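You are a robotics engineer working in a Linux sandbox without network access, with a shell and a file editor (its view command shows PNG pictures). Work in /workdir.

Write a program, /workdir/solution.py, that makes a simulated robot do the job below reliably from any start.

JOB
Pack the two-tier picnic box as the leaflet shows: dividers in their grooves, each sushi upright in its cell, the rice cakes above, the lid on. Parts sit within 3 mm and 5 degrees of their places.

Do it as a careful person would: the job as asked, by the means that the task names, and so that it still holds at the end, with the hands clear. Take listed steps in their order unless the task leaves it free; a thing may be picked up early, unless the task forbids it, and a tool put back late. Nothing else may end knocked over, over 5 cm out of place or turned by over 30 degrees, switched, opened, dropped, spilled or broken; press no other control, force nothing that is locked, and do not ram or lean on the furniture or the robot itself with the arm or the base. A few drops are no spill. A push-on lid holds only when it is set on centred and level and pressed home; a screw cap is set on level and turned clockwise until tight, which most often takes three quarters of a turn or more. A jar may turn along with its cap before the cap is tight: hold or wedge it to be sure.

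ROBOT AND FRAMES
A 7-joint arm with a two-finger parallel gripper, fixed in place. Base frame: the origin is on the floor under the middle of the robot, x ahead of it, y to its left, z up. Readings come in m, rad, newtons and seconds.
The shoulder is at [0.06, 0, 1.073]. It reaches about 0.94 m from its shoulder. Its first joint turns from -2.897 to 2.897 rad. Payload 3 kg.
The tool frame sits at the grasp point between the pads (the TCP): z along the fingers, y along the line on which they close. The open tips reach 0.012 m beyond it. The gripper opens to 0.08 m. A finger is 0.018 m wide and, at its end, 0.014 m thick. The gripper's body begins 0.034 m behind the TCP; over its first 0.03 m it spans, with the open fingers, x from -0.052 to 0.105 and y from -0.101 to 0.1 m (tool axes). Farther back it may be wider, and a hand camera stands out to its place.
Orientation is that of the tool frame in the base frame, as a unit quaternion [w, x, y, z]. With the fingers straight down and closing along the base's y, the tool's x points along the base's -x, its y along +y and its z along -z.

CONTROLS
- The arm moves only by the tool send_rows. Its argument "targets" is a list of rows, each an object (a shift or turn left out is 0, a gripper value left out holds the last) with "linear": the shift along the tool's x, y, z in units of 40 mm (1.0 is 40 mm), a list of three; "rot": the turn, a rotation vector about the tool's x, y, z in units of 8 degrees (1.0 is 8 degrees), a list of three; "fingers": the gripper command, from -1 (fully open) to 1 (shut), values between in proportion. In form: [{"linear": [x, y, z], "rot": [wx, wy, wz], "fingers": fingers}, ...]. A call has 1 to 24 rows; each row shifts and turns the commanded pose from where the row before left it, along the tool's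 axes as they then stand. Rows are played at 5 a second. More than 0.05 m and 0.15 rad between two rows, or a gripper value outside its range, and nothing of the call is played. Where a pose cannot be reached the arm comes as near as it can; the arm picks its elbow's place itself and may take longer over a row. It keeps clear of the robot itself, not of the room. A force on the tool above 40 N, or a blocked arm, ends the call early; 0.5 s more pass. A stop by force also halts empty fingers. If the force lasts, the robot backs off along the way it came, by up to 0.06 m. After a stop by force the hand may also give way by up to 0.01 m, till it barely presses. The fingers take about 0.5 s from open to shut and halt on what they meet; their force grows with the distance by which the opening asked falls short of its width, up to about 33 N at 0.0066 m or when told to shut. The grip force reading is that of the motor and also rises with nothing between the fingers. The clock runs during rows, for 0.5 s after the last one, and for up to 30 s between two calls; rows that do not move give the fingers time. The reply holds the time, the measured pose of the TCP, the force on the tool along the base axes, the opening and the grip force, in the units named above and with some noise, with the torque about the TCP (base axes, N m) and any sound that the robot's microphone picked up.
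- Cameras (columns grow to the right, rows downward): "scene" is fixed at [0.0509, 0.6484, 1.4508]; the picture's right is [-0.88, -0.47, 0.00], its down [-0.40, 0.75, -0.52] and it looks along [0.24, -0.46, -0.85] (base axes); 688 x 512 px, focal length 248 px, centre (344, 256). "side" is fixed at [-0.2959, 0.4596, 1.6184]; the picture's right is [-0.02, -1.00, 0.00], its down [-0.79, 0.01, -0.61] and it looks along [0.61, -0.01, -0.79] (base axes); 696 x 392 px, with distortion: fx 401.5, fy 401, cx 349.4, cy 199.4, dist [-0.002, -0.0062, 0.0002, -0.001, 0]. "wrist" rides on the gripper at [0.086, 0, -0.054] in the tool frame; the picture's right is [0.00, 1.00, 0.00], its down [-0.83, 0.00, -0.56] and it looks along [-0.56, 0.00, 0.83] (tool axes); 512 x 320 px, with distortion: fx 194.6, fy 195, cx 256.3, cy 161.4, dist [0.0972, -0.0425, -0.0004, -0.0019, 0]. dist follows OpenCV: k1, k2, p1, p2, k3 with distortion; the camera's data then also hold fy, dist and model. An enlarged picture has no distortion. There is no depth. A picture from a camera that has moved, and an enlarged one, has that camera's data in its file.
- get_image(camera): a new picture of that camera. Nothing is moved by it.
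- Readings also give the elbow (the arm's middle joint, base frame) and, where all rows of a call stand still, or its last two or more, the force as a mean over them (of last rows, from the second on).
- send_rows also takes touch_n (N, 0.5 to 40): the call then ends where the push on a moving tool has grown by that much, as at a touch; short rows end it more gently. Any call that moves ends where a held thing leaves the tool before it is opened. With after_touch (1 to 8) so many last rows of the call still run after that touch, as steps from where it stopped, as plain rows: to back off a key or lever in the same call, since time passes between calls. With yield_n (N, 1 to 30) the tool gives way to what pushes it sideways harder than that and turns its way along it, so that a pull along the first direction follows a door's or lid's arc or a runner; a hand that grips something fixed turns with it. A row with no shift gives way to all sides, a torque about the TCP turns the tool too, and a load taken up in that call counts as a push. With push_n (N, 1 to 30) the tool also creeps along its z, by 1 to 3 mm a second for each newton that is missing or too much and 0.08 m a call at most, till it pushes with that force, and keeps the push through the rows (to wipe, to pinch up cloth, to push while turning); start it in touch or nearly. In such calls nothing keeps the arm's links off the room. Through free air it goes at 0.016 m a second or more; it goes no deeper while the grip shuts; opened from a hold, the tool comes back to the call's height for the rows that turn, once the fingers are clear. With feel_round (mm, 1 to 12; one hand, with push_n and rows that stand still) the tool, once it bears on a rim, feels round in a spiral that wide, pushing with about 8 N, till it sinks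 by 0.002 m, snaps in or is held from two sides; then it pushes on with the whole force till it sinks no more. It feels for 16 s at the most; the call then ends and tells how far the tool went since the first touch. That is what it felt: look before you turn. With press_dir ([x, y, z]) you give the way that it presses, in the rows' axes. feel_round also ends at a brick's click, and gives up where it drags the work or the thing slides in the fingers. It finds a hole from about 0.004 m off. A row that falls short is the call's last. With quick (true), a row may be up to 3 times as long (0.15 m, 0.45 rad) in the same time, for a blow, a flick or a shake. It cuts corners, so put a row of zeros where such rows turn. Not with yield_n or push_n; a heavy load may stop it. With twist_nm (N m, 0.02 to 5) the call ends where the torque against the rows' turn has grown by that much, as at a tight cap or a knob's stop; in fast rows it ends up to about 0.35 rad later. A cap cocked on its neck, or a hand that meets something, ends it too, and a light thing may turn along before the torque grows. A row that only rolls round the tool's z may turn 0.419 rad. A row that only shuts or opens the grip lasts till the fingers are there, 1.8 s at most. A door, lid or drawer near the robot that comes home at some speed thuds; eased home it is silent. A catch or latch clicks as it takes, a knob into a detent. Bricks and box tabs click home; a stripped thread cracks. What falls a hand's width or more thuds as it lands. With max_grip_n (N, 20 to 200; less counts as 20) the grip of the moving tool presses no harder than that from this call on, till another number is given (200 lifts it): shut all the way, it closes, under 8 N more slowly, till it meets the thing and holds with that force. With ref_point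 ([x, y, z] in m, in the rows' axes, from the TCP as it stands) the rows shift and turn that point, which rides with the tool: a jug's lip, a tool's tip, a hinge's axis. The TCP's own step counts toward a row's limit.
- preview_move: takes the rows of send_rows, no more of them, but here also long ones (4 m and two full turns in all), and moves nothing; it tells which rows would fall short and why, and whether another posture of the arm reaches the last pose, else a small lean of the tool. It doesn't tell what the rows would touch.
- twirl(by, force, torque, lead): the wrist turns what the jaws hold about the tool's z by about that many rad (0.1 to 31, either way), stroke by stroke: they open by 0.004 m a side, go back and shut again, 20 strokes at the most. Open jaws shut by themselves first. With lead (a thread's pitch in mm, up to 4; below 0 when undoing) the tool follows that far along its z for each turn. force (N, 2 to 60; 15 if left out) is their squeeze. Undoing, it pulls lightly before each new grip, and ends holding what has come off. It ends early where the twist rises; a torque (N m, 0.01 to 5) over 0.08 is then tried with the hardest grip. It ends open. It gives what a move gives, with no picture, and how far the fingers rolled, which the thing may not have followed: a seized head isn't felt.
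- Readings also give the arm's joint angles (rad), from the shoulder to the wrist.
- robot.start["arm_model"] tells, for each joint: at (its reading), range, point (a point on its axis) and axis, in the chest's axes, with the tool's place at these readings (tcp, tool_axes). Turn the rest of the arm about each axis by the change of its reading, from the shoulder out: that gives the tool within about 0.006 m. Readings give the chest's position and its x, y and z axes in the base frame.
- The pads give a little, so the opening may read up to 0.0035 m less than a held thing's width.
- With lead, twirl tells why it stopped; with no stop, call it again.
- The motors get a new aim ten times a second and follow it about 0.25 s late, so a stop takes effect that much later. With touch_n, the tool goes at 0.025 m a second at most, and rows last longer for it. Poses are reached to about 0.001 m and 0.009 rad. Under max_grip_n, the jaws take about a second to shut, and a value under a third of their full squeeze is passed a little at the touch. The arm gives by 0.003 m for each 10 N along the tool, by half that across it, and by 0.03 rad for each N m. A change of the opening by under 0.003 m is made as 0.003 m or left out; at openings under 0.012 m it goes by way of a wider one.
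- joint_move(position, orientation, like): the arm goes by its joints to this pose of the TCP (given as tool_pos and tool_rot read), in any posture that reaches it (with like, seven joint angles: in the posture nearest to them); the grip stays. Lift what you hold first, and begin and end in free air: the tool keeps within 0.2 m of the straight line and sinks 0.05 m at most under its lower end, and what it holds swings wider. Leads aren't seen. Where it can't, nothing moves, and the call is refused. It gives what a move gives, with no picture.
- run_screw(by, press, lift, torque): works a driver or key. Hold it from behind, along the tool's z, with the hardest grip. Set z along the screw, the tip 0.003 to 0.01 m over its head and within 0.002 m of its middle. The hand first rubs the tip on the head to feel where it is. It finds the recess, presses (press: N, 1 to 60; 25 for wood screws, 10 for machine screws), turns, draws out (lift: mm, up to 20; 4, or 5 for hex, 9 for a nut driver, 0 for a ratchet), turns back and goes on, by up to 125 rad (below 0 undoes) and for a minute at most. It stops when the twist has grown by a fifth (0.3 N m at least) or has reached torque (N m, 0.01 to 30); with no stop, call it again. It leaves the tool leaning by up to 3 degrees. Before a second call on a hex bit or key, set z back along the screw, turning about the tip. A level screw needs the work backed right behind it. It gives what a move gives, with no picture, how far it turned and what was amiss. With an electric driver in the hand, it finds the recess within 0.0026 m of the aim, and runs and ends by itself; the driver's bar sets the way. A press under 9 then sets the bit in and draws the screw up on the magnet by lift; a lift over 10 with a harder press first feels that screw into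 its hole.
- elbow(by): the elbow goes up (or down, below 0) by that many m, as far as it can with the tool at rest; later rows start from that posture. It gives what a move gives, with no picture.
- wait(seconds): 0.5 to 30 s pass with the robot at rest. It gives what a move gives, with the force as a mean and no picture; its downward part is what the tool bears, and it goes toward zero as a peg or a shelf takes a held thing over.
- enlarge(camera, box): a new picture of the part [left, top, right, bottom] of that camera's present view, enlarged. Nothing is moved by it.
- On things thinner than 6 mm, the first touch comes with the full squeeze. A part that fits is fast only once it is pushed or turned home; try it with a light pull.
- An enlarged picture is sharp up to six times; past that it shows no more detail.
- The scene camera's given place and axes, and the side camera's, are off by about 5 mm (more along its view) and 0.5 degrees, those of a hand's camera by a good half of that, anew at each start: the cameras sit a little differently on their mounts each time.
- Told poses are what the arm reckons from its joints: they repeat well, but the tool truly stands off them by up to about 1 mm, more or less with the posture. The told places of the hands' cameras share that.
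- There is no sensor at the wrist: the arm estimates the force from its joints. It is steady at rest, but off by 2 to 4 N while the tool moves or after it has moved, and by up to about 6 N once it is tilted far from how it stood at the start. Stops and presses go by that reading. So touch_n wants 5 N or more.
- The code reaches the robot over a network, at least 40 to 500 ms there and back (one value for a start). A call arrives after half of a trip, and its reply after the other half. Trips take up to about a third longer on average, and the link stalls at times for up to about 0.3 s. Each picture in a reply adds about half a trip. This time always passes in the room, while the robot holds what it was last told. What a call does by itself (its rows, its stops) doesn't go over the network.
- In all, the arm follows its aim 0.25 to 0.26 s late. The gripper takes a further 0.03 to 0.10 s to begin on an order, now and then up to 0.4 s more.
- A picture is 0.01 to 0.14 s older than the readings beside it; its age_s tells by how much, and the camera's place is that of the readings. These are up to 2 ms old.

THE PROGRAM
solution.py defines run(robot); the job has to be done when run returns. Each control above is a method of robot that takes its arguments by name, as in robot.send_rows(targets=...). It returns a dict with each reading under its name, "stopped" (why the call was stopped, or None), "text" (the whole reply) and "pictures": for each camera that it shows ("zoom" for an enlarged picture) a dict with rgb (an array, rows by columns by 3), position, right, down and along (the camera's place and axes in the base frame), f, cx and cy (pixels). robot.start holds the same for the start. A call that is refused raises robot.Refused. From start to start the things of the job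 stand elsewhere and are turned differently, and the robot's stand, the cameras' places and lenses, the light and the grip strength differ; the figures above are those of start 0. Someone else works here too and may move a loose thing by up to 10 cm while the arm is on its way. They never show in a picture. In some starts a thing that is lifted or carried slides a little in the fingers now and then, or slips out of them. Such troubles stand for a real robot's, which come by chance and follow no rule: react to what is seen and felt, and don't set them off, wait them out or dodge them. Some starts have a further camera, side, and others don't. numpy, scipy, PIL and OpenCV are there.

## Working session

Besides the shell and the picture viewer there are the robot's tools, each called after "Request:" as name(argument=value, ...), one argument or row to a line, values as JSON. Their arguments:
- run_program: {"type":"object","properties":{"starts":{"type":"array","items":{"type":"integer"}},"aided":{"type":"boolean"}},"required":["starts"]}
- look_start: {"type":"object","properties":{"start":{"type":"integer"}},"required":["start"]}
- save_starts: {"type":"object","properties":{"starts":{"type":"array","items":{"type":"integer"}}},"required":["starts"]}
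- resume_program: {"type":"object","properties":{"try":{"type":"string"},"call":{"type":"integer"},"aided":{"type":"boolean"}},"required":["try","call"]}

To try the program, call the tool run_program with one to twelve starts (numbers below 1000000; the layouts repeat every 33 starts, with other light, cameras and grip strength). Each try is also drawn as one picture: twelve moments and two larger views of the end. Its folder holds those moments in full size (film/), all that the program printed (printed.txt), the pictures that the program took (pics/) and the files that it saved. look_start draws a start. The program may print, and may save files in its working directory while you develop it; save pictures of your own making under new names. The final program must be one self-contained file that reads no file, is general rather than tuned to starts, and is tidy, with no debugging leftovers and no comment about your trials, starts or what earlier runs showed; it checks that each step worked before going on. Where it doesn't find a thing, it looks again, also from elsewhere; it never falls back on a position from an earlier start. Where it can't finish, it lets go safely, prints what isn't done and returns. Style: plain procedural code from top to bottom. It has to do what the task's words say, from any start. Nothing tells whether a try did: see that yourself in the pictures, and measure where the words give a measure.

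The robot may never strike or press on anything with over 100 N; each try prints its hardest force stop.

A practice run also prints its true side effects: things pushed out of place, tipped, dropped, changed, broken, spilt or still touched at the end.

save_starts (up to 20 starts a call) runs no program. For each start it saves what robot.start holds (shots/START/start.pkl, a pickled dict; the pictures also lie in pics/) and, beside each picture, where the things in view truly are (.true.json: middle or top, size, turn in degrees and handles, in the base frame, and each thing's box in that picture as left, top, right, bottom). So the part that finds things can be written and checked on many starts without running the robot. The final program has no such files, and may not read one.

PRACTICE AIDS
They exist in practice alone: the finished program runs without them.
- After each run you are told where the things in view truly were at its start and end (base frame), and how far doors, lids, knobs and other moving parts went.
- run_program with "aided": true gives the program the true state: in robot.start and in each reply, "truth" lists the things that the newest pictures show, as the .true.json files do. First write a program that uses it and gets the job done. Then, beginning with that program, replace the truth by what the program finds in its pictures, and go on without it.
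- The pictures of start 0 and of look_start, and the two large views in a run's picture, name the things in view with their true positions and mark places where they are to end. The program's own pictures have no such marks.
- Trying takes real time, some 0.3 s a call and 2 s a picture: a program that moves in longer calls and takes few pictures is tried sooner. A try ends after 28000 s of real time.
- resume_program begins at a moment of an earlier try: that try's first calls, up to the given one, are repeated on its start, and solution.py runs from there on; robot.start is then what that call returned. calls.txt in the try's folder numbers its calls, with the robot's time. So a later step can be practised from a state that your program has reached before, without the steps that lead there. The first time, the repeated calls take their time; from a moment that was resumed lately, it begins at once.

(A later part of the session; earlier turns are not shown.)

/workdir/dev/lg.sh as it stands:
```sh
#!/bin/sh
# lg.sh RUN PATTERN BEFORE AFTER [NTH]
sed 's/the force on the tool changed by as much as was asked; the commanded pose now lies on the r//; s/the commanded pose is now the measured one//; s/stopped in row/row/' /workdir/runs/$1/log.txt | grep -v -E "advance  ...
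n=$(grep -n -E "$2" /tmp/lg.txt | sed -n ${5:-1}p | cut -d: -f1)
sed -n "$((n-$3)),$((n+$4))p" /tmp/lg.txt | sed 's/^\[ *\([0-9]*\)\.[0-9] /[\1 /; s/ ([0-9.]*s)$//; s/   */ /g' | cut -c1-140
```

```bash
cd /workdir; cat dev/p5.py
```

```text
# ---------------------------------------------------------------- what stands where, and the room between

@dataclass(eq=False)
class Thing:
    kind: str
    place: np.ndarray
    host: object = None     # the tier in or on which it has been set
    home: object = None     # where it last stood on the table or the rack
    astray: bool = False    # it has fallen, or is not where it was
    checked: bool = False   # it has been seen to sit right in the box


def ring_points(half, height, spacing):
    return np.vstack([points for points, _, _ in rectangle(half, height, None, spacing)])


def sheet_points(half, height, spacing):
    x, y = np.meshgrid(*(np.linspace(-size, size, round(2 * size / spacing) + 1) for size in half))
    return np.c_[x.ravel(), y.ravel(), np.full(x.size, height)]


def surface_points(kind):
    """Points on those parts of a thing that the hand could run into."""
    if kind in FOOD:
        return BODIES[FOOD[kind][2]]
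    if kind in DIVIDER_LENGTH:
        return np.vstack([ring_points([DIVIDER_LENGTH[kind] / 2, DIVIDER_THICKNESS / 2], height, spacing)
                          for height, spacing in ((DIVIDER_HEIGHT, 1.5 * MM), (12 * MM, 4 * MM), (0, 20 * MM))])
    if kind == 'lid':
        return np.vstack([sheet_points(TIER_HALF, LID_TOP, 7 * MM), sheet_points(HANDLE_HALF, HANDLE_TOP, 3 * MM),
                          ring_points(TIER_HALF, LID_TOP, 2 * MM), ring_points(TIER_HALF, 0, 20 * MM)])
    ribs = [(0, TIER_INNER_HALF[1] - 3 * MM)] if kind == 'upper' else [
        (SHORT_GROOVE, TIER_INNER_HALF[1] - 3 * MM), (TIER_INNER_HALF[0] - 3 * MM, LONG_GROOVE)]
    return np.vstack([ring_points(TIER_INNER_HALF, TIER_HEIGHT, MM), ring_points(TIER_HALF, TIER_HEIGHT, 2 * MM),
                      ring_points(TIER_INNER_HALF, 32 * MM, 4 * MM), sheet_points(TIER_INNER_HALF, TIER_FLOOR, 12 * MM)]
                     + [ring_points(TIER_HALF, height * MM, 5 * MM) for height in (0, 17, 34)]
                     + [sheet_points([4 * MM, 4 * MM], RIB_TOP, 4 * MM) + [x * a, y * b, 0]
                        for (x, y), a, b in product(ribs, (1, -1), (1, -1))])


SURFACES = {kind: surface_points(kind) for kind in [*FOOD, *DIVIDER_LENGTH, 'lid', 'lower', 'upper']}


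def things(*kinds):
    return [thing for thing in now.things if thing.kind in kinds]


def loose(*kinds):
    return [thing for thing in things(*kinds) if thing.host is None and thing is not now.held]


def base(thing):
    return thing if thing.host is None else base(thing.host)


def stack(thing):
    """A thing and all that moves with it."""
    return [other for other in now.things if base(other) is base(thing)]


def relocate(thing, place):
    change = place @ np.linalg.inv(thing.place)
    for other in stack(thing):
        other.place = change @ other.place


def extent(kind, margin=0.0):
    return np.array([SURFACES[kind].min(0) - margin, SURFACES[kind].max(0) + margin])


def centre(thing):
    return apply(thing.place, extent(thing.kind).mean(0))


def bottom(kind, place):
    return apply(place, SURFACES[kind])[:, 2].min()


def tilt(place):
    return angle_between(place[:3, 2], UP)


def carried():
    """The pose of the held thing."""
    return now.tool @ inverse(now.grip)


def obstacles(*but):
    return np.vstack([now.leaflet, now.rails] + [apply(thing.place, SURFACES[thing.kind]) for thing in now.things
                                                 if thing not in but and base(thing) is not now.held])


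def around(points, centre, close=0.07, far=0.26):
    """All the points close to a place, and some of those farther off."""
    distance = np.linalg.norm(points[:, :2] - centre[:2], axis=1)
    return np.vstack([points[distance < close], points[(distance >= close) & (distance < far)][::3]])


def box_distance(boxes, points):
    """The least distance of some points from some boxes; below zero where a point lies inside one."""
    gaps = [np.maximum(boxes[:, :1, axis] - along, along - boxes[:, 1:, axis]) for axis, along in enumerate(points.T.copy())]
    deepest = np.maximum(np.maximum(gaps[0], gaps[1]), gaps[2]).min(initial=1)
    return float(deepest if deepest <= 0 else np.sqrt(sum(np.maximum(gap, 0) ** 2 for gap in gaps).min(initial=1)))


def lowest(tool, boxes):
    """The height of the lowest corner of some of the hand's boxes."""
    slope = tool[2, :3] * [1, -np.sign(tool[2, 1]), 1]
    return tool[2, 3] + np.minimum(boxes[:, 0] * slope, boxes[:, 1] * slope).sum(1).min()


def clearance(tool, opening, points, floor=None, load=None):
    """The least distance of the hand, the wrist and a load from the points and from a level floor."""
    floor = now.table if floor is None else floor
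    boxes, local, wrist = hand_boxes(opening), apply(inverse(tool), points), wrist_state(tool)[2]
    local[:, 1] = np.abs(local[:, 1])
    room = min(box_distance(boxes, local[local[:, 2] < 0.04]), lowest(tool, boxes) - floor,
               min(np.linalg.norm(points - wrist, axis=1).min(initial=1), wrist[2] - floor) - WRIST_RADIUS)
    if load is not None:
        place, box = tool @ inverse(now.grip), extent(load.kind)
        room = min(room, box_distance(box[None], apply(inverse(place), points)),
                   apply(place, corners(*box))[:, 2].min() - floor)
    return room


def strain(tools, spare=5 * MM):
    """How awkward tool poses are for the arm; infinite beyond its reach."""
    distance, twist, _ = wrist_state(tools)
    lean = np.arccos(np.clip(-tools[..., 2, 2], -1, 1))
    end_stop = np.minimum(twist - TWIST_MIN, TWIST_MAX - twist)
    cost = ((lean / (30 * DEG)) ** 2 + np.maximum(0, 1 - (WRIST_FAR - distance) / 0.03) ** 2
            + np.maximum(0, 1 - end_stop / (20 * DEG)) + 0.08 * np.abs(twist - wrist_state(now.tool)[1]))
    possible = (distance > WRIST_NEAR) & (distance < WRIST_FAR - spare) & (end_stop > spare * 10) & (lean < 56 * DEG)
    return np.where(possible, cost, np.inf)


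def best_tool(tools, extra, opening, points, ample, least, bound=np.inf, spare=5 * MM):
    """The easiest of these tool poses that leaves room for the hand, as (cost, index)."""
    costs, best = strain(tools, spare) + extra, (bound, None)
    for index in np.argsort(costs):
        if costs[index] >= best[0]:
            break
        room = clearance(tools[index], opening, points)
        cost = costs[index] + 3 * max(0, (ample - room) / (ample - least)) ** 2
        if room >= least and cost < best[0]:
            best = cost, index
    return best if best[1] is not None else (np.inf, None)


# ---------------------------------------------------------------- travelling and looking

def lifted(tool, height, pull=0.0):
    """The pose at another height, drawn toward the robot by pull."""
    toward = unit((now.shoulder - tool[:3, 3]) * [1, 1, 0])
    return within_reach(pose(tool[:3, 3] + (height - tool[2, 3]) * UP + pull * toward, tool[:3, :3]))


def route(goal, opening):
    """Stations of the lowest way up, across and down that keeps clear of everything."""
    points, start = obstacles(), now.tool

    def free(a, b, margin, floor=None):
        return all(clearance(tool, opening, around(points, tool[:3, 3], far=0.32), floor, now.held) > margin
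                   for tool in map(within_reach, line(a, b, 0.015)))

    ends = [min(clearance(tool, opening, points, None, now.held), 8 * MM) - 1.5 * MM for tool in (start, goal)]
    far = length((goal - start)[:2, 3]) > 0.03
    for rise, pull in product((0, 0.015, 0.03, 0.05, 0.08, 0.12, 0.17, 0.24), (0, 0.1)):
        height = max(start[2, 3], goal[2, 3]) + rise
        over = [lifted(start, height), lifted(start, height, pull), lifted(goal, height, pull), lifted(goal, height)]
        if (all(free(a, b, 12 * MM, now.table + 0.045 * far) for a, b in zip(over, over[1:]))
                and free(start, over[0], ends[0]) and free(over[3], goal, ends[1])):
            return [start, *over, goal]
    raise Trouble('there is no free way for the hand')


def unwind():
    """High over the table, bring the arm back to its plain posture with the elbow up."""
    heading = bearing(now.tool[:3, 3] - now.shoulder)
    high = pose([*(now.shoulder + 0.45 * spin(heading)[:, 0])[:2], now.table + 0.42], hand(heading))
    follow(line(now.tool, lifted(now.tool, high[2, 3])) + line(lifted(now.tool, high[2, 3]), high))
    keep(now.robot.joint_move(position=high[:3, 3].tolist(), like=[heading, -0.3, 0, 2.2, 0, 1.0, 0],
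                              orientation=np.roll(Rotation.from_matrix(high[:3, :3]).as_quat(), 1).tolist()))


def travel(goal, opening=None):
    """Go to a pose in free air. A stop on the way is a reason to check what is held."""
    for _ in range(4):
        if abs(now.joints[2]) > 0.8:
            keep(now.robot.elbow(by=0.2))
        if abs(now.joints[2]) > 1.4:
            unwind()
        stations = route(goal, max(now.opening, opening or 0))
        step = 0.028 if now.held is not None else 0.045
        path = [within_reach(tool) for a, b in zip(stations, stations[1:])
                if np.abs(a - b).max() > MM for tool in line(a, b, step)]
        stopped = follow(path + [within_reach(goal)], opening)
        distance, angle = miss(within_reach(goal))
        if stopped and now.held is not None:
            check_grip()
        if not stopped and distance < 6 * MM and angle < 3 * DEG:
            return
    raise Trouble('the arm does not get to its pose')


def viewpoint(point, distance, slant=32 * DEG, headings=None, earlier=(), but=()):
    """A tool pose from which the camera sees a point well, and from another side than the earlier pictures."""
    options, points = [], around(obstacles(*but), point, far=0.4)
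    headings = np.arange(0, 360, 15) * DEG if headings is None else headings
    for heading, farther in product(headings, (1, 1.3, 1.7)):
        way = np.sin(slant) * spin(heading)[:, 0] - np.cos(slant) * UP
        tool = within_reach(pose(point - farther * distance * way - hand(heading) @ now.mount[:3, 3], hand(heading)))
        eye = tool @ now.mount
        sight = unit(point - eye[:3, 3])
        stray = angle_between(sight, way)
        alike = sum(max(0, 1 - angle_between(sight, point - camera(other)[:3, 3]) / (65 * DEG)) for other in earlier)
        if stray < 24 * DEG:
            cost = strain(lifted(tool, tool[2, 3], 0.03), 0) + 2 * stray + farther + 4 * alike
            options.append((cost, tool, sight))
    best, whole = (np.inf, None), around(obstacles(), point, far=0.4)
    for cost, tool, sight in sorted(options, key=lambda option: option[0]):
        if cost < best[0] and clearance(tool, FULL_OPENING, whole, None, now.held) > 15 * MM:
            ahead = (point - points) @ sight
            aside = np.linalg.norm(np.cross(points - point, sight), axis=1)[ahead > 8 * MM]
            cost += 3 * max(0, 1 - aside.min(initial=1) / (18 * MM))
            best = min(best, (cost, tool), key=lambda option: option[0])
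    if best[1] is None:
        raise Trouble('the camera cannot get a view')
    return best[1]


def hull(kind, margin):
    """Points whose convex outline takes in a thing of this kind."""
    if kind in FOOD:
        return FOOD_MIDDLE + (SURFACES[kind] - FOOD_MIDDLE) * (1 + margin / (15 * MM))
    return corners(*extent(kind, margin))


def look(thing=None, margin=10 * MM):
    """A picture past what is held; with a thing, enlarged to where it is thought to be."""
    picture = take(None if thing is None else apply(thing.place, hull(thing.kind, margin)))
    if now.held is not None:
        cover(picture, apply(carried(), hull(now.held.kind, 3 * MM)), picture.open_view, 0)
    return picture
```

```bash
cd /workdir; ls runs/044_start99/pics/*.png | sed 's/.*\///' | tr '\n' ' '; python3 - <<'E'
import cv2,numpy as np,glob
fs=sorted(glob.glob('/workdir/runs/044_start99/pics/*.png'))
fs=[f for f in fs if int(f.split('/')[-1][:3]) in (50,51,57,62)]
ims=[cv2.resize(cv2.imread(f),(600,375)) for f in fs]
cv2.imwrite('/workdir/tmp/m.png',np.vstack([np.hstack(ims[:2]),np.hstack(ims[2:4])]))
print(fs)
E
cat dev/p1.py
```

```text
000_scene.png 000_side.png 000_wrist.png 002_wrist.png 005_wrist.png 008_wrist.png 011_wrist.png 013_wrist.png 016_wrist.png 018_wrist.png 021_wrist.png 022_zoom.png 025_zoom.png 028_zoom.png 032_zoom.png 035_zoom.png 037_zoom.png 040_zoom.png 042_wrist.png 043_zoom.png 046_zoom.png 049_wrist.png 058_wrist.png 061_wrist.png 063_wrist.png 064_zoom.png 071_wrist.png 077_wrist.png 078_wrist.png 081_wrist.png 083_wrist.png 084_zoom.png 096_zoom.png 100_zoom.png """Packs the two-tier picnic box in the order of its leaflet, guided by the wrist camera."""
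from dataclasses import dataclass
from itertools import combinations, islice, product
from types import SimpleNamespace

import cv2
import numpy as np
from scipy.ndimage import binary_closing, gaussian_filter, gaussian_filter1d, label, map_coordinates, minimum_filter1d
from scipy.signal import find_peaks
from scipy.spatial.transform import Rotation

MM = 0.001
DEG = np.pi / 180
UP = np.array([0.0, 0.0, 1.0])

# The arm and the hand.
DOWN = np.diag([-1.0, 1.0, -1.0])
WRIST_BACK, WRIST_ASIDE, WRIST_RADIUS = 0.207, 0.088, 0.068
WRIST_NEAR, WRIST_FAR = 0.225, 0.711
TWIST_MIN, TWIST_MAX = -102 * DEG, 192 * DEG
FULL_OPENING = 0.08

# What is known of the robot and the table at present.
now = SimpleNamespace()


class Trouble(Exception):
    """A step has not worked."""


class Stuck(Exception):
    """The job cannot be finished."""


# ---------------------------------------------------------------- geometry

def turn(vector):
    return Rotation.from_rotvec(vector).as_matrix()


def turn_vector(matrix):
    return Rotation.from_matrix(matrix).as_rotvec()


def spin(angle):
    c, s = np.cos(angle), np.sin(angle)
    return np.array([[c, -s, 0.0], [s, c, 0.0], [0.0, 0.0, 1.0]])


def unit(vector):
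    return vector / np.maximum(np.linalg.norm(vector, axis=-1, keepdims=True), 1e-12)


def length(vector):
    return float(np.linalg.norm(vector))


def bearing(vector):
    return float(np.arctan2(vector[1], vector[0]))


def wrap(angle, period=2 * np.pi):
    return (angle + period / 2) % period - period / 2


def angle_between(a, b):
    return float(np.arctan2(length(np.cross(a, b)), np.dot(a, b)))


def shortest_turn(a, b):
    """The turn vector that takes the direction a to the direction b."""
    return unit(np.cross(a, b) + [1e-12, 0, 0]) * angle_between(a, b)


def pose(position, rotation):
    matrix = np.eye(4)
    matrix[:3, :3], matrix[:3, 3] = rotation, position
    return matrix


def apply(matrix, points):
    return np.asarray(points, float) @ matrix[:3, :3].T + matrix[:3, 3]


def inverse(matrix):
    return pose(-matrix[:3, :3].T @ matrix[:3, 3], matrix[:3, :3].T)


def raised(matrix, height):
    return pose(matrix[:3, 3] + height * UP, matrix[:3, :3])


def nudged(matrix, change):
    """A pose shifted and turned along its own axes by six numbers."""
    return matrix @ pose(change[:3], turn(change[3:6]))


def hand(heading, lean=0.0):
    """Fingers down, the camera looking toward heading; a lean points the fingers that way too."""
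    return spin(heading) @ DOWN @ turn([0.0, -lean, 0.0])


# ---------------------------------------------------------------- moving the arm

def keep(reply):
    """Note the readings of a reply and return why its call was stopped, if it was."""
    w, x, y, z = reply['tool_rot']
    now.tool = pose(reply['tool_pos'], Rotation.from_quat([x, y, z, w]).as_matrix())
    now.opening, now.squeeze = reply['opening'], reply['gripper_force']
    now.force, now.joints = np.array(reply['ft_force']), np.array(reply['joint angles'])
    return reply['stopped']


def hand_boxes(opening):
    """The hand as boxes (low and high corner), mirrored in the tool's y; the first four are a finger."""
    gap = opening / 2 / MM
    return np.array([
        [[-9, gap, -6], [9, gap + 14, 12]],
        [[-10.5, gap, -13], [10.5, gap + 17.5, -6]],
        [[-10.5, gap, -18], [10.5, gap + 21, -13]],
        [[-10.5, gap, -34], [10.5, gap + 24.5, -18]],
        [[-32, -102, -105], [32, 102, -34]],
        [[-53, -18, -100], [0, 18, -48]],
        [[0, -17, -80], [106, 17, -35]],
        [[-50, -50, -270], [50, 50, -100]]]) * MM


def wrist_state(tools):
    """For tool poses: the wrist's distance from the shoulder, the hand's twist, and the wrist's place."""
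    x, z = tools[..., :3, 0], tools[..., :3, 2]
    out = tools[..., :3, 3] - WRIST_BACK * z - now.shoulder
    aside = unit(out - z * np.sum(out * z, -1, keepdims=True))
    twist = np.arctan2(np.sum(np.cross(aside, x) * z, -1), -np.sum(aside * x, -1))
    middle = (TWIST_MIN + TWIST_MAX) / 2
    wrist = out - WRIST_ASIDE * aside
    return np.linalg.norm(wrist, axis=-1), middle + wrap(twist - middle), now.shoulder + wrist


def within_reach(tool):
    """The pose, moved toward or away from the robot as far as the arm needs."""
    tool = tool.copy()
    for _ in range(4):
        distance = wrist_state(tool)[0]
        excess = distance - np.clip(distance, WRIST_NEAR, WRIST_FAR)
        tool[:2, 3] -= 1.05 * excess * unit((tool[:3, 3] - now.shoulder)[:2])
    return tool


def line(start, end, step=0.045):
    """Poses from start to end, a row apart; the hand turns the way that its last joint allows."""
    tilts, headings = [], []
    for tool in (start, end):
        tilts.append(shortest_turn(-UP, tool[:3, 2]))
        heading = bearing(-turn(-tilts[-1]) @ tool[:3, 0])
        nearly = bearing(tool[:3, 3] - now.shoulder) + wrist_state(tool)[1]
        headings.append(nearly + wrap(heading - nearly))
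    swing = abs(headings[1] - headings[0]) + length(tilts[1] - tilts[0])
    count = max(1, int(np.ceil(max(length(end[:3, 3] - start[:3, 3]) / step, swing / 0.14))))
    shares = np.arange(1, count + 1) / count
    if count > 1:
        shares = np.r_[0.4 / count, 0.4 / count + shares * (1 - 0.8 / count), 1.0]
    return [pose(start[:3, 3] + s * (end[:3, 3] - start[:3, 3]),
                 turn(tilts[0] + s * (tilts[1] - tilts[0]))
                 @ hand(headings[0] + s * (headings[1] - headings[0]))) for s in shares]


def finger_command(opening):
    return float(np.clip(1 - 2 * opening / FULL_OPENING, -1, 1))


def follow(tools, opening=None, **options):
    """Send the tool through these poses. Returns why it stopped early, or None."""
    rows, last = [], now.tool
    for tool in tools:
        change = inverse(last) @ tool
        shift, swing = change[:3, 3], turn_vector(change[:3, :3])
        parts = max(1, int(np.ceil(max(length(shift) / 0.049, length(swing) / 0.148))))
        for done in range(parts):
            along = turn(-swing * done / parts) @ shift / parts
            rows.append({'linear': (along / 0.04).tolist(), 'rot': (swing / parts / (8 * DEG)).tolist()})
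        last = tool
    if opening is not None:
        rows[0]['fingers'] = finger_command(opening)
    for first in range(0, len(rows), 24):
        stopped = keep(now.robot.send_rows(targets=rows[first:first + 24], **options))
        if stopped:
            return stopped
    return None


def miss(tool):
    """How far the tool is from a pose, in m and in rad."""
    change = inverse(now.tool) @ tool
    return length(change[:3, 3]), length(turn_vector(change[:3, :3]))


def settle(tool, near=0.5 * MM, square=0.5 * DEG, tries=3):
    """Correct what the joints' friction leaves of a move."""
    for _ in range(tries):
        distance, angle = miss(tool)
        if distance < near and angle < square:
            break
        stopped = follow(line(now.tool, tool, 0.02))
        if stopped:
            return stopped
    return None


def set_opening(opening):
    return keep(now.robot.send_rows(targets=[{'fingers': finger_command(opening)}]))Traceback (most recent call last):
  File "<stdin>", line 5, in <module>
    return _nx.concatenate(arrs, 1, dtype=dtype, casting=casting)
           ~~~~~~~~~~~~~~~^^^^^^^^^^^^^^^^^^^^^^^^^^^^^^^^^^^^^^^
ValueError: need at least one array to concatenate
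```

View /workdir/tmp/m.png

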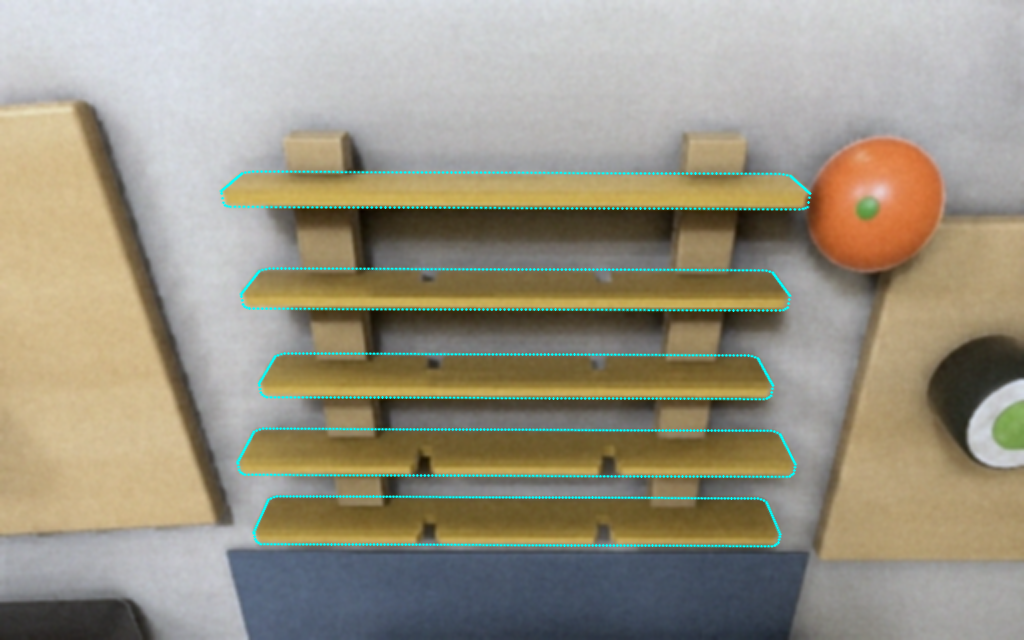

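```bash
cd /workdir; python3 - <<'E'
import cv2,numpy as np,glob
fs=sorted(glob.glob('/workdir/runs/044_start99/pics/*.png'))
fs=[f for f in fs if int(f.split('/')[-1][:3]) in (63,64,71,77)]
ims=[cv2.resize(cv2.imread(f),(560,350)) for f in fs]
cv2.imwrite('/workdir/tmp/m.png',np.vstack([np.hstack(ims[:2]),np.hstack(ims[2:4])]))
E
```

```text
(no output)
```

View /workdir/tmp/m.png

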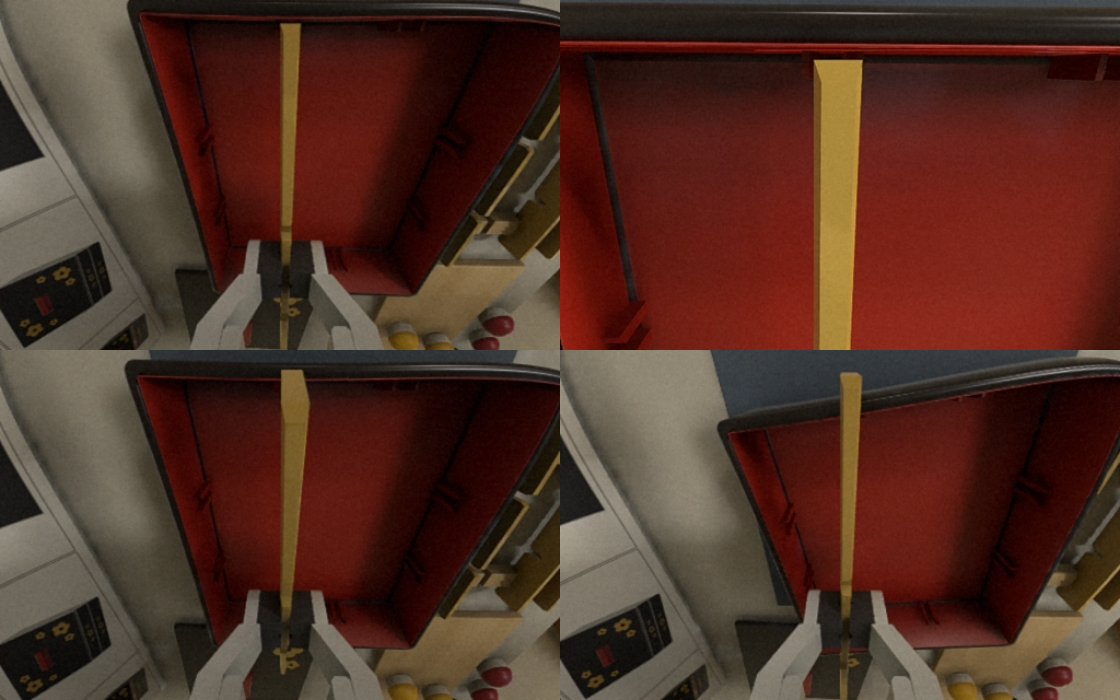

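```bash
cd /workdir; grep -c square_up runs/04[0-4]*/log.txt | grep -v ":0"; dev/lg.sh 044_start105 "plum piece is not where" 14 22
```

```text
runs/041_start72/log.txt:3
runs/044_start99/log.txt:1
[491 c313 p95] close_softly -> 31.9 0.9
[492 c315 p96] fit check_grip salmon share 0.80 d[-1.5 0.1 -0.4] r[-0. 2.8 0. ] ERR[ 0.4 -0.1 -0.4] tilt1
[492 c315 p96] pick -> opening 31.9 squeeze 1.0
[496 c317 p97] fit unmoved lower share 0.98 d[ 1. -0.8 0.5] r[ 0. 0. -0.2] ERR[-0.5 -0.7 -0. ] tilt0 dyaw0.2
[496 c318 p98] fit check_grip salmon share 0.72 d[-1.4 0.1 0.5] r[-0. 1. -0.] ERR[0.2 0.4 0.6] tilt1
[502 c322 p98] let_go salmon rel lower [ 60.7 -51.9 24.6] y127.9 t0.5 F[-2.4 -0.1 -0.4] open 31.9 sq 0.6
[508 c327 p99] fit refit lower share 0.82 d[ 0.8 -0.4 0.1] r[ 0. 0. -0.2] ERR[-0.1 -0.9 -0.4] tilt0 dyaw0.2
[508 c328 p100] fit inspect salmon share 0.93 d[1.6 0.3 0. ] r[-0. -0. -0.] ERR[ 1.5 0. -0.3] tilt0
[508 c328 p100] fit inspect salmon share 0.96 d[ 0.5 0.1 -0. ] r[ 0.1 -1.4 -0. ] ERR[ 1.7 0.1 -0.3] tilt0
[508 c328 p100] inspect -> [-0.9 0.7 0. ] y147.8 t0.0 share 0.96
[508 c328 p100] pack ==================== ('plum', 'lower', 0, 0, 8, 0)
[519 c335 p103] fit_food -> plum 0.84 [287. 458.5 739.2] y-0.0 t0.0 
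[519 c335 p103] plan -> 2.3 lean 0 at [ 0. 0. 28.] worldlean 0
[522 c337 p104] fit pick plum share 0.05 d[-0. -0. -0.] r[ 0. -0. 0.] 
[522 c337 p104] pick TROUBLE the plum piece is not where it was
[522 c337 p104] pack ==================== ('plum', 'lower', 0, 0, 8, 0)
[524 c339 p105] examine TROUBLE the plum piece is not where it was
[524 c339 p105] pack ==================== ('plum', 'lower', 0, 0, 8, 0)
[533 c346 p108] fit_food -> plum 0.87 [311.8 428.8 739. ] y-0.0 t0.0 
[533 c346 p108] plan -> 2.3 lean 0 at [ 0. 0. 28.] worldlean 0
[536 c348 p109] fit pick plum share 0.96 d[0. 0. 0.] r[-0. 0. 0.] 
[536 c348 p109] fit pick plum share 0.86 d[0. 0.1 0. ] r[ 0. -0. -0.] 
[543 c354 p109] close_softly -> 31.9 0.8
[545 c356 p110] fit check_grip plum share 0.68 d[ 0.8 0. -0.2] r[-0. -0.7 -0. ] 
[545 c356 p110] pick -> opening 31.9 squeeze 0.8
[550 c358 p111] fit unmoved lower share 1.00 d[-0.6 0. 0.2] r[-0. 0. 0.1] ERR[ 0.4 -0.6 -0.2] tilt0 dyaw0.3
[550 c359 p112] fit check_grip plum share 0.77 d[ 0.4 0. -0. ] r[-0. -0.4 -0. ] 
[556 c363 p112] let_go plum rel lower [ 0.2 0.4 17.2] y131.8 t0.2 F[-1.8 -0.6 0.3] open 31.9 sq 0.9
[561 c368 p113] fit refit lower share 0.99 d[-0.4 -0. -0.1] r[-0. -0. 0.1] ERR[ 0.2 -0.6 -0.5] tilt0 dyaw0.3
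[561 c369 p114] fit inspect plum share 0.90 d[-0.5 0. -0. ] r[0. 0. 0.] 
[561 c369 p114] inspect -> [ 0.6 0. -0. ] y147.7 t0.0 share 0.90
[561 c369 p114] pack ==================== ('cucumber', 'lower', -60, 0, 8, 0)
[573 c376 p117] fit_food -> cucumber 0.86 [359.8 408. 745.3] y-1.9 t20.9 ERR[ 0.5 -0.7 -0.8] tilt23
[573 c376 p117] plan -> 3.6 lean 12 at [-1.7 0. 27.8] worldlean 9
[577 c378 p118] fit pick cucumber share 0.83 d[-0. 0. -0.] r[-0. -0. -0.] ERR[ 0.5 -0.7 -0.8] tilt23
[577 c378 p118] fit pick cucumber share 0.81 d[ 0. 0. -0.1] r[ 0. -0. -0.] ERR[ 0.6 -0.7 -0.9] tilt23
[587 c387 p118] close_softly -> 31.2 1.0
```

```bash
cd /workdir; sed -n '/survey ->/,/pack ====/p' runs/044_start105/log.txt | cut -c1-100;  dev/lg.sh 044_start105 "egg piece is not where" 8 22
```

```text
[  75.7 c45 p23]  survey -> table 739.6 leaflet 2223 corr [-0.4 -1.6  0.8] [-0.1  0.2 -0.4]
      lower [643.6 527.7 741.4] y-137.7 t0.0 d0.787
      upper [778.3 360.4 739.6] y43.1 t0.0 d0.803
      pink [540.7 181.8 739.6] y0.0 t0.0 d0.514
      pink [634.2 175.6 739.6] y0.0 t0.0 d0.600
      green [722.  205.1 739.6] y0.0 t0.0 d0.693
      green [799.7  83.1 739.6] y0.0 t0.0 d0.744
      lid [457.6 677.8 739.6] y133.5 t0.0 d0.786
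      cucumber [353.  401.2 739.6] y0.0 t0.0 d0.497
      tuna [348.5 563.6 739.6] y0.0 t0.0 d0.633
      tuna [403.5 466.2 739.6] y0.0 t0.0 d0.579
      cucumber [254.7 789.6 739.6] y0.0 t0.0 d0.813
      plum [287.3 457.5 739.6] y0.0 t0.0 d0.511
      salmon [285.8 641.7 739.6] y0.0 t0.0 d0.680
      salmon [201.5 529.5 739.6] y0.0 t0.0 d0.548
      egg [140.4 643.9 739.6] y0.0 t0.0 d0.649
      egg [564.8 326.9 739.6] y0.0 t0.0 d0.601
      long [533.9 391.5 743.6] y135.0 t0.0 d0.615
      long [514.  371.7 743.6] y134.9 t0.0 d0.587
      short [494.2 351.9 743.6] y134.9 t0.0 d0.559
      short [474.4 332.1 743.6] y134.9 t0.0 d0.531
      plain [454.4 312.4 743.6] y134.9 t0.0 d0.503 (5.3s)
[  75.7 c45 p23]  pack ==================== ('long', 'lower', 0, 26, 8, 0)
[646 c424 p129] fit unmoved lower share 0.99 d[ 0.7 -0.2 -0.4] r[-0. -0. -0.1] ERR[ 0.1 -0.7 -0.9] tilt0 dyaw0.3
[646 c425 p130] fit check_grip cucumber share 0.77 d[ 0.9 0. -0.1] r[-0. -0.3 -0. ] ERR[ 0.8 -0.3 -0.2] tilt0
[652 c429 p130] let_go cucumber rel lower [59.7 -0.4 19.1] y-171.8 t0.1 F[-2. -0.2 0. ] open 31.2 sq 1.5
[658 c434 p131] fit refit lower share 1.00 d[ 0.7 -0.3 -0. ] r[ 0. 0. -0.1] ERR[ 0.1 -0.7 -0.5] tilt0 dyaw0.3
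[658 c435 p132] fit inspect cucumber share 1.00 d[ 1.2 -0.4 -0. ] r[-0. 0. -0.] ERR[ 0.6 -0.7 0.3] tilt0
[658 c435 p132] inspect -> [-1.1 0.6 -0. ] y147.7 t0.0 share 1.00
[658 c435 p132] pack ==================== ('egg', 'lower', 0, 52, 8, 0)
[666 c441 p135] fit_food -> egg 0.04 [564.8 326.9 739.7] y0.0 t0.0 
[666 c441 p135] examine TROUBLE the egg piece is not where it was
[677 c447 p138] locate -> egg 0.02 [691.4 272.6 764.4] y137.1 t121.1 
[697 c455 p141] locate -> egg 0.01 [644.3 476.3 791.3] y85.5 t77.5 
[712 c462 p144] locate -> egg 0.01 [664.8 299.6 760.9] y119.0 t112.7 
[730 c469 p147] locate -> egg 0.01 [382.2 238.7 770. ] y55.9 t129.4 
[746 c476 p150] locate -> egg 0.28 [366.8 785.2 753.7] y-48.4 t19.2 ERR[ -3.4 -22.3 13. ] tilt0
[757 c480 p152] fit_food -> egg 0.42 [373.5 833.9 747.2] y-9.7 t84.7 ERR[ 2.1 8.1 -5.5] tilt0
[757 c480 p152] locate -> egg 0.05 [390.7 755.6 764.3] y19.6 t132.8 ERR[ 25.7 -46.8 0.8] tilt0
[778 c488 p155] locate -> egg 0.02 [ 838.2 -149.6 767.5] y-54.9 t129.0 
[793 c495 p158] locate -> egg 0.09 [384.6 639.9 790.6] y-88.1 t118.1 
[805 c500 p160] fit_food -> egg 0.22 [358.9 654.9 776.7] y97.5 t123.3 
[805 c500 p160] locate -> egg 0.01 [609.7 174.8 777.7] y76.8 t148.8 
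[820 c506 p163] locate -> egg 0.01 [427.5 297.5 760.7] y-14.1 t88.8 
[834 c512 p166] locate -> egg 0.22 [357.3 792.7 746.3] y76.2 t10.6 ERR[ -9.4 -17.9 6.1] tilt0
[846 c517 p168] fit_food -> egg 0.45 [378.6 821.7 758.7] y-42.7 t94.9 ERR[ 0.5 -0.9 3.5] tilt0
[846 c517 p168] locate -> egg 0.10 [421.5 728.2 794.2] y154.1 t144.1 ERR[ 57.8 -77.4 28.8] tilt0
[855 c521 p170] fit_food -> egg 0.28 [441.8 744.8 792.9] y-38.3 t118.7 ERR[ 64.5 -76.4 32.1] tilt0
[855 c521 p170] locate -> egg 0.05 [376.2 744.3 759.7] y-168.9 t107.1 ERR[ 11.5 -54.9 1.6] tilt0
[865 c525 p172] fit_food -> egg 0.04 [380.5 757.1 741.6] y0.0 t0.0 ERR[ 11.5 -54.9 1.7] tilt0
[883 c532 p175] locate -> egg 0.01 [ 278.8 -234.9 754.5] y68.4 t65.4 
[883 c532 p175] give_up 
[886 c533 p175] END real 1179 cpu 52
```

```bash
cd /workdir; cat dev/p4.py; cat dev/dbg.py | head -120
```

```text
# ---------------------------------------------------------------- the food

# Each kind: the colour that shows from above, the radius of that patch, and the shape.
FOOD = {
    'tuna': ('tuna', 15.5 * MM, 'dome'), 'salmon': ('salmon', 15.5 * MM, 'dome'), 'egg': ('egg', 15.5 * MM, 'dome'),
    'cucumber': ('green', 8.5 * MM, 'roll'), 'plum': ('plum', 9.2 * MM, 'roll'),
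    'pink': ('pink', 20 * MM, 'cake'), 'green': ('green', 20 * MM, 'cake'),
}

# Each shape: its profile as (height, radius) in mm, and the height at which its colour begins.
SHAPES = {
    'dome': ([(0, 10), (4.2, 15.4), (11, 16.3), (13.6, 16.7), (16, 17), (19.5, 16), (22.5, 14.1), (25.3, 10.9),
              (27.2, 7.2), (28.2, 3)], 13.6),
    'roll': ([(0, 16), (1, 17), (26.6, 17), (27.6, 16)], 27.6),
    'cake': ([(0, 16), (6, 20), (13, 22.3), (16.7, 21.2), (26.8, 14.5), (29.2, 9.3), (30, 1)], 13),
}
ROLL_RICE = 15.4 * MM
DOME_COLOURS = {'tuna': ('blueness', 'paleness'), 'salmon': ('yellowness', 'paleness'), 'egg': ('yellowness', 'blueness')}
FOOD_MIDDLE = 14 * MM * UP
BODIES = {shape: np.vstack([circle(r * MM, z * MM)[0] for z, r in profile]) for shape, (profile, _) in SHAPES.items()}


def tint(kind, boxed):
    """The colour that tells a piece of food from the table, or from the red box."""
    return 'crimson' if boxed and kind == 'tuna' else FOOD[kind][0]


def food_model(kind, boxed=False):
    """The edges of a piece of food; against the dark box, those of its white part too."""
    colour, (_, radius, shape) = tint(kind, boxed), FOOD[kind]
    profile, waist = np.array(SHAPES[shape][0]) * MM, SHAPES[shape][1] * MM

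    def edges(eye):
        outline = silhouette(BODIES[shape], eye, 'darkness' if shape == 'roll' else colour)
        heights, above, below = outline[0][:, 2], unit(eye - profile[-1, 0] * UP)[2], -unit(eye)[2]
        if shape == 'roll':
            face = [circle(radius, waist, colour), circle(ROLL_RICE, waist, 'white')] if above > 0.2 else []
            return face + [part(outline, ((heights > 3 * MM) | (above < 0.4)) & ((heights < waist - 3 * MM) | (above < 0)))]
        belt = circle(np.interp(waist, *profile.T), waist, colour, 50)
        facing = np.sum(unit(belt[0] * [1, 1, 0]) * unit(eye - belt[0]), 1) > 0.08
        found = [part(outline, heights > waist + 0.3 * MM), part(belt, facing)]
        if shape == 'dome' and above > 0.3 or shape == 'cake' and below > 0.2:
            points, tangents, _ = circle(*profile[-1 if shape == 'dome' else 0, ::-1], count=20)
            found.append((points, -tangents, colour))
        if boxed:
            found.append(part((*outline[:2], 'paleness'), heights < waist - MM))
        return found

    return edges


def packed_model(kind):
    """The model of an upright piece of food as it shows against the red tier and its golden dividers."""
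    colour, radius, shape = FOOD[kind]
    top, dot = np.array(SHAPES[shape][0][-1]) * MM
    if shape == 'roll':
        return lambda eye: [circle(radius, top, colour), circle(ROLL_RICE, top, 'white')]
    if shape == 'cake':
        return lambda eye: [silhouette(BODIES[shape], eye, 'paleness', 1.5 * MM)]
    flesh, garnish = DOME_COLOURS[kind]
    return lambda eye: [silhouette(BODIES[shape], eye, flesh, 5 * MM), circle(dot, top, garnish, 30)]


def squashed_model(kind, width):
    """The model of a piece of food that is squeezed to this width along its y axis."""
    scale, edges = np.array([1, min(1, width / np.ptp(BODIES[FOOD[kind][2]][:, 1])), 1]), food_model(kind)
    return lambda eye: [(points * scale, unit(ways * scale), colour) for points, ways, colour in edges(eye / scale)]


def spot_food(picture):
    """Round patches of the foods' colours and sizes, as (kind, rough middle, merit)."""
    origin, found = camera(picture)[:3, 3], []
    ring = circle(1.0, 0.0, count=20)[0]
    for kind, (colour, radius, shape) in FOOD.items():
        match = likeness(picture, colour)
        mask = np.zeros_like(picture.open_view)
        cv2.drawContours(mask, [outline for outline, _ in blobs(picture, match > 0.5, 8)], -1, 1, -1)
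        depth = cv2.distanceTransform(mask, cv2.DIST_L2, 5)
        rows, columns = np.nonzero((depth >= cv2.dilate(depth, np.ones((7, 7)))) & (depth > 1.5))
        if not len(rows):
            continue
        height = now.table + (31 if shape == 'roll' else 23) * MM
        for middle, room in zip(onto_level(picture, np.c_[columns, rows], height), depth[rows, columns]):
            way = middle - origin
            if not 0.4 < room * project(picture, middle)[1] / picture.focal[0] / radius < 1.6 or length(way) > 0.55:
                continue
            around = ring if shape == 'roll' else ring @ turn(shortest_turn(UP, -way)).T

            def share(image, *sizes):
                spots = project(picture, middle + radius * np.vstack([around * size for size in sizes]))[0]
                shown = sample(picture.open_view, spots) > 0
                return sample(image, spots)[shown].mean() if shown.mean() > 0.6 else np.nan

            for _ in range(3):
                points = middle + radius * np.vstack([around * size for size in (0.7, 1.0, 1.2)])
                weights = sample(match, project(picture, points)[0]) + 1e-3
                middle = onto_level(picture, project(picture, weights @ points / weights.sum())[0], height)[0]
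            merit = share(match, 0.45, 0.7) - share(match, 1.4, 1.6)
            if shape == 'roll':
                merit *= min(1, 2 * share(likeness(picture, 'white'), 1.4))
            elif kind in ('egg', 'tuna'):
                merit -= max(0, share(likeness(picture, 'black'), 1.2, 1.4) - 0.5)
            if merit > 0.5:
                found.append((kind, middle, merit))
    found.sort(key=lambda item: -item[2])
    return [item for i, item in enumerate(found)
            if all(length((item[1] - other[1])[:2]) > 22 * MM for other in found[:i])]


def overlap(pictures, kind, place, boxed):
    """From 0 to 1: how well the colours that a piece of food would show agree with those in the pictures."""
    colour, (_, radius, shape) = tint(kind, boxed), FOOD[kind]
    body, waist, both, either = BODIES[shape], SHAPES[shape][1] * MM, 0, 1
    for picture in pictures:
        eye, (expected, near) = apply(inverse(place), camera(picture)[:3, 3]), np.zeros((2, *picture.open_view.shape), np.uint8)
        lower, upper = body[body[:, 2] <= waist], body[body[:, 2] >= waist]
        if shape == 'roll':
            layers = [(body, 2)] + [(upper, 0), (circle(radius, waist)[0], 1)] * int(eye[2] > waist)
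        else:
            layers = [(lower, 2), (upper, 1)][::1 if eye[2] > waist else -1]
            layers += [(body[body[:, 2] == 0], 1)] * int(shape == 'cake' and eye[2] < 0)
        for points, value in layers:
            cover(picture, apply(place, points), expected, value)
        cover(picture, apply(place, 1.25 * (body - FOOD_MIDDLE) + FOOD_MIDDLE), near, 1)
        expected *= picture.open_view
        seen = (likeness(picture, colour) > 0.5) & (near & picture.open_view > 0)
        plain = likeness(picture, 'wrap' if shape == 'roll' else 'rice')[expected == 2]
        both += np.sum(seen & (expected == 1)) + 0.25 * plain.sum()
        either += np.sum(seen | (expected == 1)) + 0.25 * plain.size
    return both / either


def fit_food(kind, pictures, middle, boxed):
    """The pose of a piece of food near this point, however it lies, and how well it matches."""
    model, results = food_model(kind, boxed=boxed), []

    def attempt(middle, tilt, spread, bonus):
        start = pose(middle - turn(tilt) @ FOOD_MIDDLE, turn(tilt))
        place, share = fit(pictures, model, start, [20 * MM] * 3 + [spread] * 2 + [0], np.array([9, 6, 3, 2, 1]) * MM)
        merit = share ** 0.3 * overlap(pictures, kind, place, boxed) ** 0.7
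        results.append((merit * (1 if boxed else min(1, share / 0.55)) + bonus, place))

    attempt(middle, np.zeros(3), 0, 0.035)
    for tilt, count in ((0, 1), (35, 5), (80, 6), (125, 6), (165, 3)):
        merit, place = max(results, key=lambda result: result[0])
        if merit > 0.9 and tilt:
            break
        for heading in np.arange(count) * 2 * np.pi / count:
            attempt(apply(place, FOOD_MIDDLE) if merit > 0.5 else middle, spin(heading)[:, 0] * tilt * DEG, 40 * DEG, 0.0)
    return max(results, key=lambda result: result[0])[::-1]


# ======== debug hooks (not part of the final program)
import time as _time, pickle as _pickle, traceback as _tb
np.set_printoptions(precision=1, suppress=True, linewidth=200)
_LOG = open('log.txt', 'w'); _S = SimpleNamespace(t=0, call=0, pic=0, truth=[], depth=0, recs=[], raw=None)
def _log(*a):
    print(f'[{_S.t:6.1f} c{_S.call} p{_S.pic}]' + ' ' * _S.depth, *a, file=_LOG, flush=True)
def _ps(T): return f"{np.round(T[:3,3]*1000,1)} y{np.degrees(bearing(T[:3,0])):.1f} t{np.degrees(angle_between(T[:3,2],UP)):.1f}"
_NAMES = dict(lower='lower', upper='upper', lid='lid', long='long', short='short', plain='plain', tuna='tuna', salmon='salmon', egg='egg', cucumber='cucumber', plum='plum', pink='pink', green='green')
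def _err(kind, place):
    c = apply(place, extent(kind).mean(0)); T = [t for t in _S.truth if _NAMES[kind] in t['name']]
    if not T: return ''
    t = min(T, key=lambda t: length(c - t['centre']))
    if length(c - t['centre']) > 0.15: return ''
    return f"ERR{(c - t['centre']) * 1e3} tilt{t['tilt']}" + ('' if kind in FOOD else f" dyaw{wrap(bearing(place[:3,0]) / DEG - t['yaw'], 180):.1f}")
class _Proxy:
    def __init__(s, r): s._r = r
    def __getattr__(s, n):
        f = getattr(s._r, n)
        if n in ('start', 'Refused'): return f
        def g(**k):
            r = f(**k); _S.call += 1; _S.t = r.get('time_s', _S.t)
            if n in ('get_image', 'enlarge'):
                _S.pic += 1
                if 'truth' in r: _S.truth = r['truth']
            if n in ('elbow', 'joint_move'): _log('POSTURE', n, now.joints, np.array(r['joint angles']))
            if 'out of reach' in r.get('text', ''): n != 'elbow' and _log('SHORT', r['text'].split('out of reach')[1][:130].replace('\n', ' '))
            if r.get('stopped'): _log('STOP', n, len(k.get('targets', [])), {a: b for a, b in k.items() if a != 'targets'}, r['stopped'][:110], 'F', np.array(r['ft_force']))
            for line_ in r.get('text', '').split('\n'):
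                if 'sound' in line_.lower() or 'heard' in line_.lower(): _log('SOUND', line_[:120])
            return r
        return g
def _wrap(name, after=None, before=None):
    f = globals()[name]
    def g(*a, **k):
        if before: _log(name, before(*a, **k))
        _S.depth += 1; t0 = _time.process_time()
        try: r = f(*a, **k)
        except Trouble as e:
            _log(name, 'TROUBLE', e); raise
        finally: _S.depth -= 1
        if after: _log(name, '->', after(r, *a, **k), f'({_time.process_time() - t0:.1f}s)')
        return r
    globals()[name] = g
_develop = develop
def develop(raw, gains, on_hand):
    p = _develop(raw, gains, on_hand); p.n = _S.pic; return p
def _rec(tag, pics, **k):
    _S.recs.append(dict(tag=tag, t=_S.t, pics=[dict(tool=p.tool, opening=p.opening, view=np.packbits(p.open_view), n=p.n) for p in pics], correction=now.correction, gains=now.gains, table=getattr(now, 'table', 0), truth=_S.truth, **k))
_fit = fit
def fit(pictures, model_, start, spread, reaches, pads=()):
    import sys
    r = _fit(pictures, model_, start, spread, reaches, pads); who = sys._getframe(1).f_code.co_name
    if who in _WATCH:
        L = sys._getframe(1).f_locals; th = L.get('thing') or (now.held if who == 'match_end' and spread[1] == 0 else None) or L.get('tier') or L.get('far')
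        d = inverse(start) @ r[0]
        _log('fit', who, th.kind, f'share {r[1]:.2f} d{d[:3,3]*1e3} r{turn_vector(d[:3,:3])/DEG}', _err(th.kind, r[0]))
        _rec(who, pictures, kind=th.kind, start=start, place=r[0], share=r[1])
    return r
_WATCH = {'match_end', 'check_grip', 'pick', 'track', 'examine', 'calibrate', 'survey', 'inspect', 'refit', 'unmoved'}
def _ff(r, kind, pictures, middle, boxed):
    _rec('food', pictures, kind=kind, start=pose(middle, np.eye(3)), place=r[0], share=r[1], boxed=boxed, things=_things()); return f'{kind} {r[1]:.2f} {_ps(r[0])} {_err(kind, r[0])}'
_wrap('fit_food', _ff)
_wrap('survey', lambda r: f'table {now.table*1e3:.1f} leaflet {len(now.leaflet)} corr {now.correction[:3,3]*1e3} {turn_vector(now.correction[:3,:3])/DEG}\n' + '\n'.join(f'      {t.kind} {_ps(t.place)} d{length((centre(t)-now.shoulder)[:2]):.3f}' for t in now.things))
_wrap('find_dividers', lambda r: [t.kind for t in loose(*DIVIDER_LENGTH)])
_wrap('pack', None, lambda s: f'==================== {s}')
def _gs(g):
    z = g[:3, 2]; return f'lean {np.degrees(angle_between(z, -UP)):.0f} at {g[:3,3]*1e3}'
_wrap('plan', lambda r, *a: f'{r[0]:.1f} ' + (_gs(r[2].tool) + f' worldlean {np.degrees(angle_between((r[1] @ r[2].tool)[:3,2], -UP)):.0f}' if r[2] else ''))
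_wrap('pick', lambda r, *a: f'opening {now.opening*1e3:.1f} squeeze {now.squeeze:.1f}')
_wrap('restage', None, lambda *a: '')
_wrap('square_up', None, lambda *a: ''); _wrap('put_away', None, lambda *a: '')
_wrap('notches', lambda r, *a: round(r, 2))
_wrap('search', lambda r, *a: r)
def _lg():
    _S.j3 = 0
    h = [t for t in things(*TIERS) if t is not now.held]; h = min(h, key=lambda t: length((carried() - t.place)[:3, 3] - 0.02 * UP))
    return f'{now.held.kind} rel {h.kind} {_ps(inverse(h.place) @ carried())} F{now.force} open {now.opening*1e3:.1f} sq {now.squeeze:.1f}'
_wrap('let_go', None, _lg)
_wrap('inspect', lambda r, th, tg: f'{_ps(inverse(target_place(tg)) @ th.place)} share {_S.recs[-1]["share"]:.2f}'); _wrap('drag', None, lambda th, t, s, d: f'{s*1e3} {d*1e3:.1f}'); _wrap('unmoved', lambda r, *a: r); _wrap('close_softly', lambda r, *a: f'{now.opening*1e3:.1f} {now.squeeze:.1f}')
def _things(): return [(t.kind, t.place.copy(), t.astray) for t in now.things]
def _lo(r, th, pictures, point, reach):
    _rec('locate', pictures, kind=th.kind, start=pose(point, np.eye(3)), reach=reach, place=r[0], share=r[1], things=_things()); return f'{th.kind} {r[1]:.2f} {_ps(r[0])} {_err(th.kind, r[0])}'
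def _fr(r, th, pictures):
    _rec('free', pictures, kind=th.kind, start=th.place, place=r[0], share=r[1], things=_things()); return f'{th.kind} {r[1]:.2f} {_ps(r[0])} {_err(th.kind, r[0])}'
def _where(th):
    t = things('lower')[0]; c = apply(inverse(t.place), centre(th)) * 1e3
    return f'{th.kind} t{tilt(th.place) / DEG:.0f} ' + (f'tier{np.round(c).astype(int)}' if np.all(np.abs(c[:2]) < 100) else f'{"box" if over_box(centre(th)) and th.kind not in BOX else "table"} z{c[2]:.0f}')
_wrap('locate', _lo); _wrap('fit_freely', _fr); _wrap('seek', lambda r, th: _where(th)); _wrap('landed', lambda r, th: r)
_wrap('easiest_grip', lambda r, *a: f'{r[1].cost:.1f} hold {r[1].hold*1e3:.1f} {_gs(r[1].tool)} world {_gs(r[0] @ r[1].tool)}' if r[1] else None)
for _n in ('roll_over', 'tip_over_handle', 'push_upright', 'lay_flat', 'nudge', 'give_up'): _wrap(_n, None, lambda *a: '')
_wrap('overlap', None); _wrap('advance'); _wrap('drop_held', None, lambda: now.held.kind)
_wrap('travel'); _wrap('set_down'); _wrap('examine')
_run = run
def run(robot):
    t0 = _time.time()
    try: _run(_Proxy(robot))
    except Exception: _log(_tb.format_exc()); print(_tb.format_exc()[-120:])
    _log('END real', round(_time.time() - t0), 'cpu', round(_time.process_time()))
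    _pickle.dump(dict(recs=_S.recs, now={k: v for k, v in vars(now).items() if k in ('shoulder', 'table', 'mount', 'leaflet', 'rails')}), open('recs.pkl', 'wb'))
```

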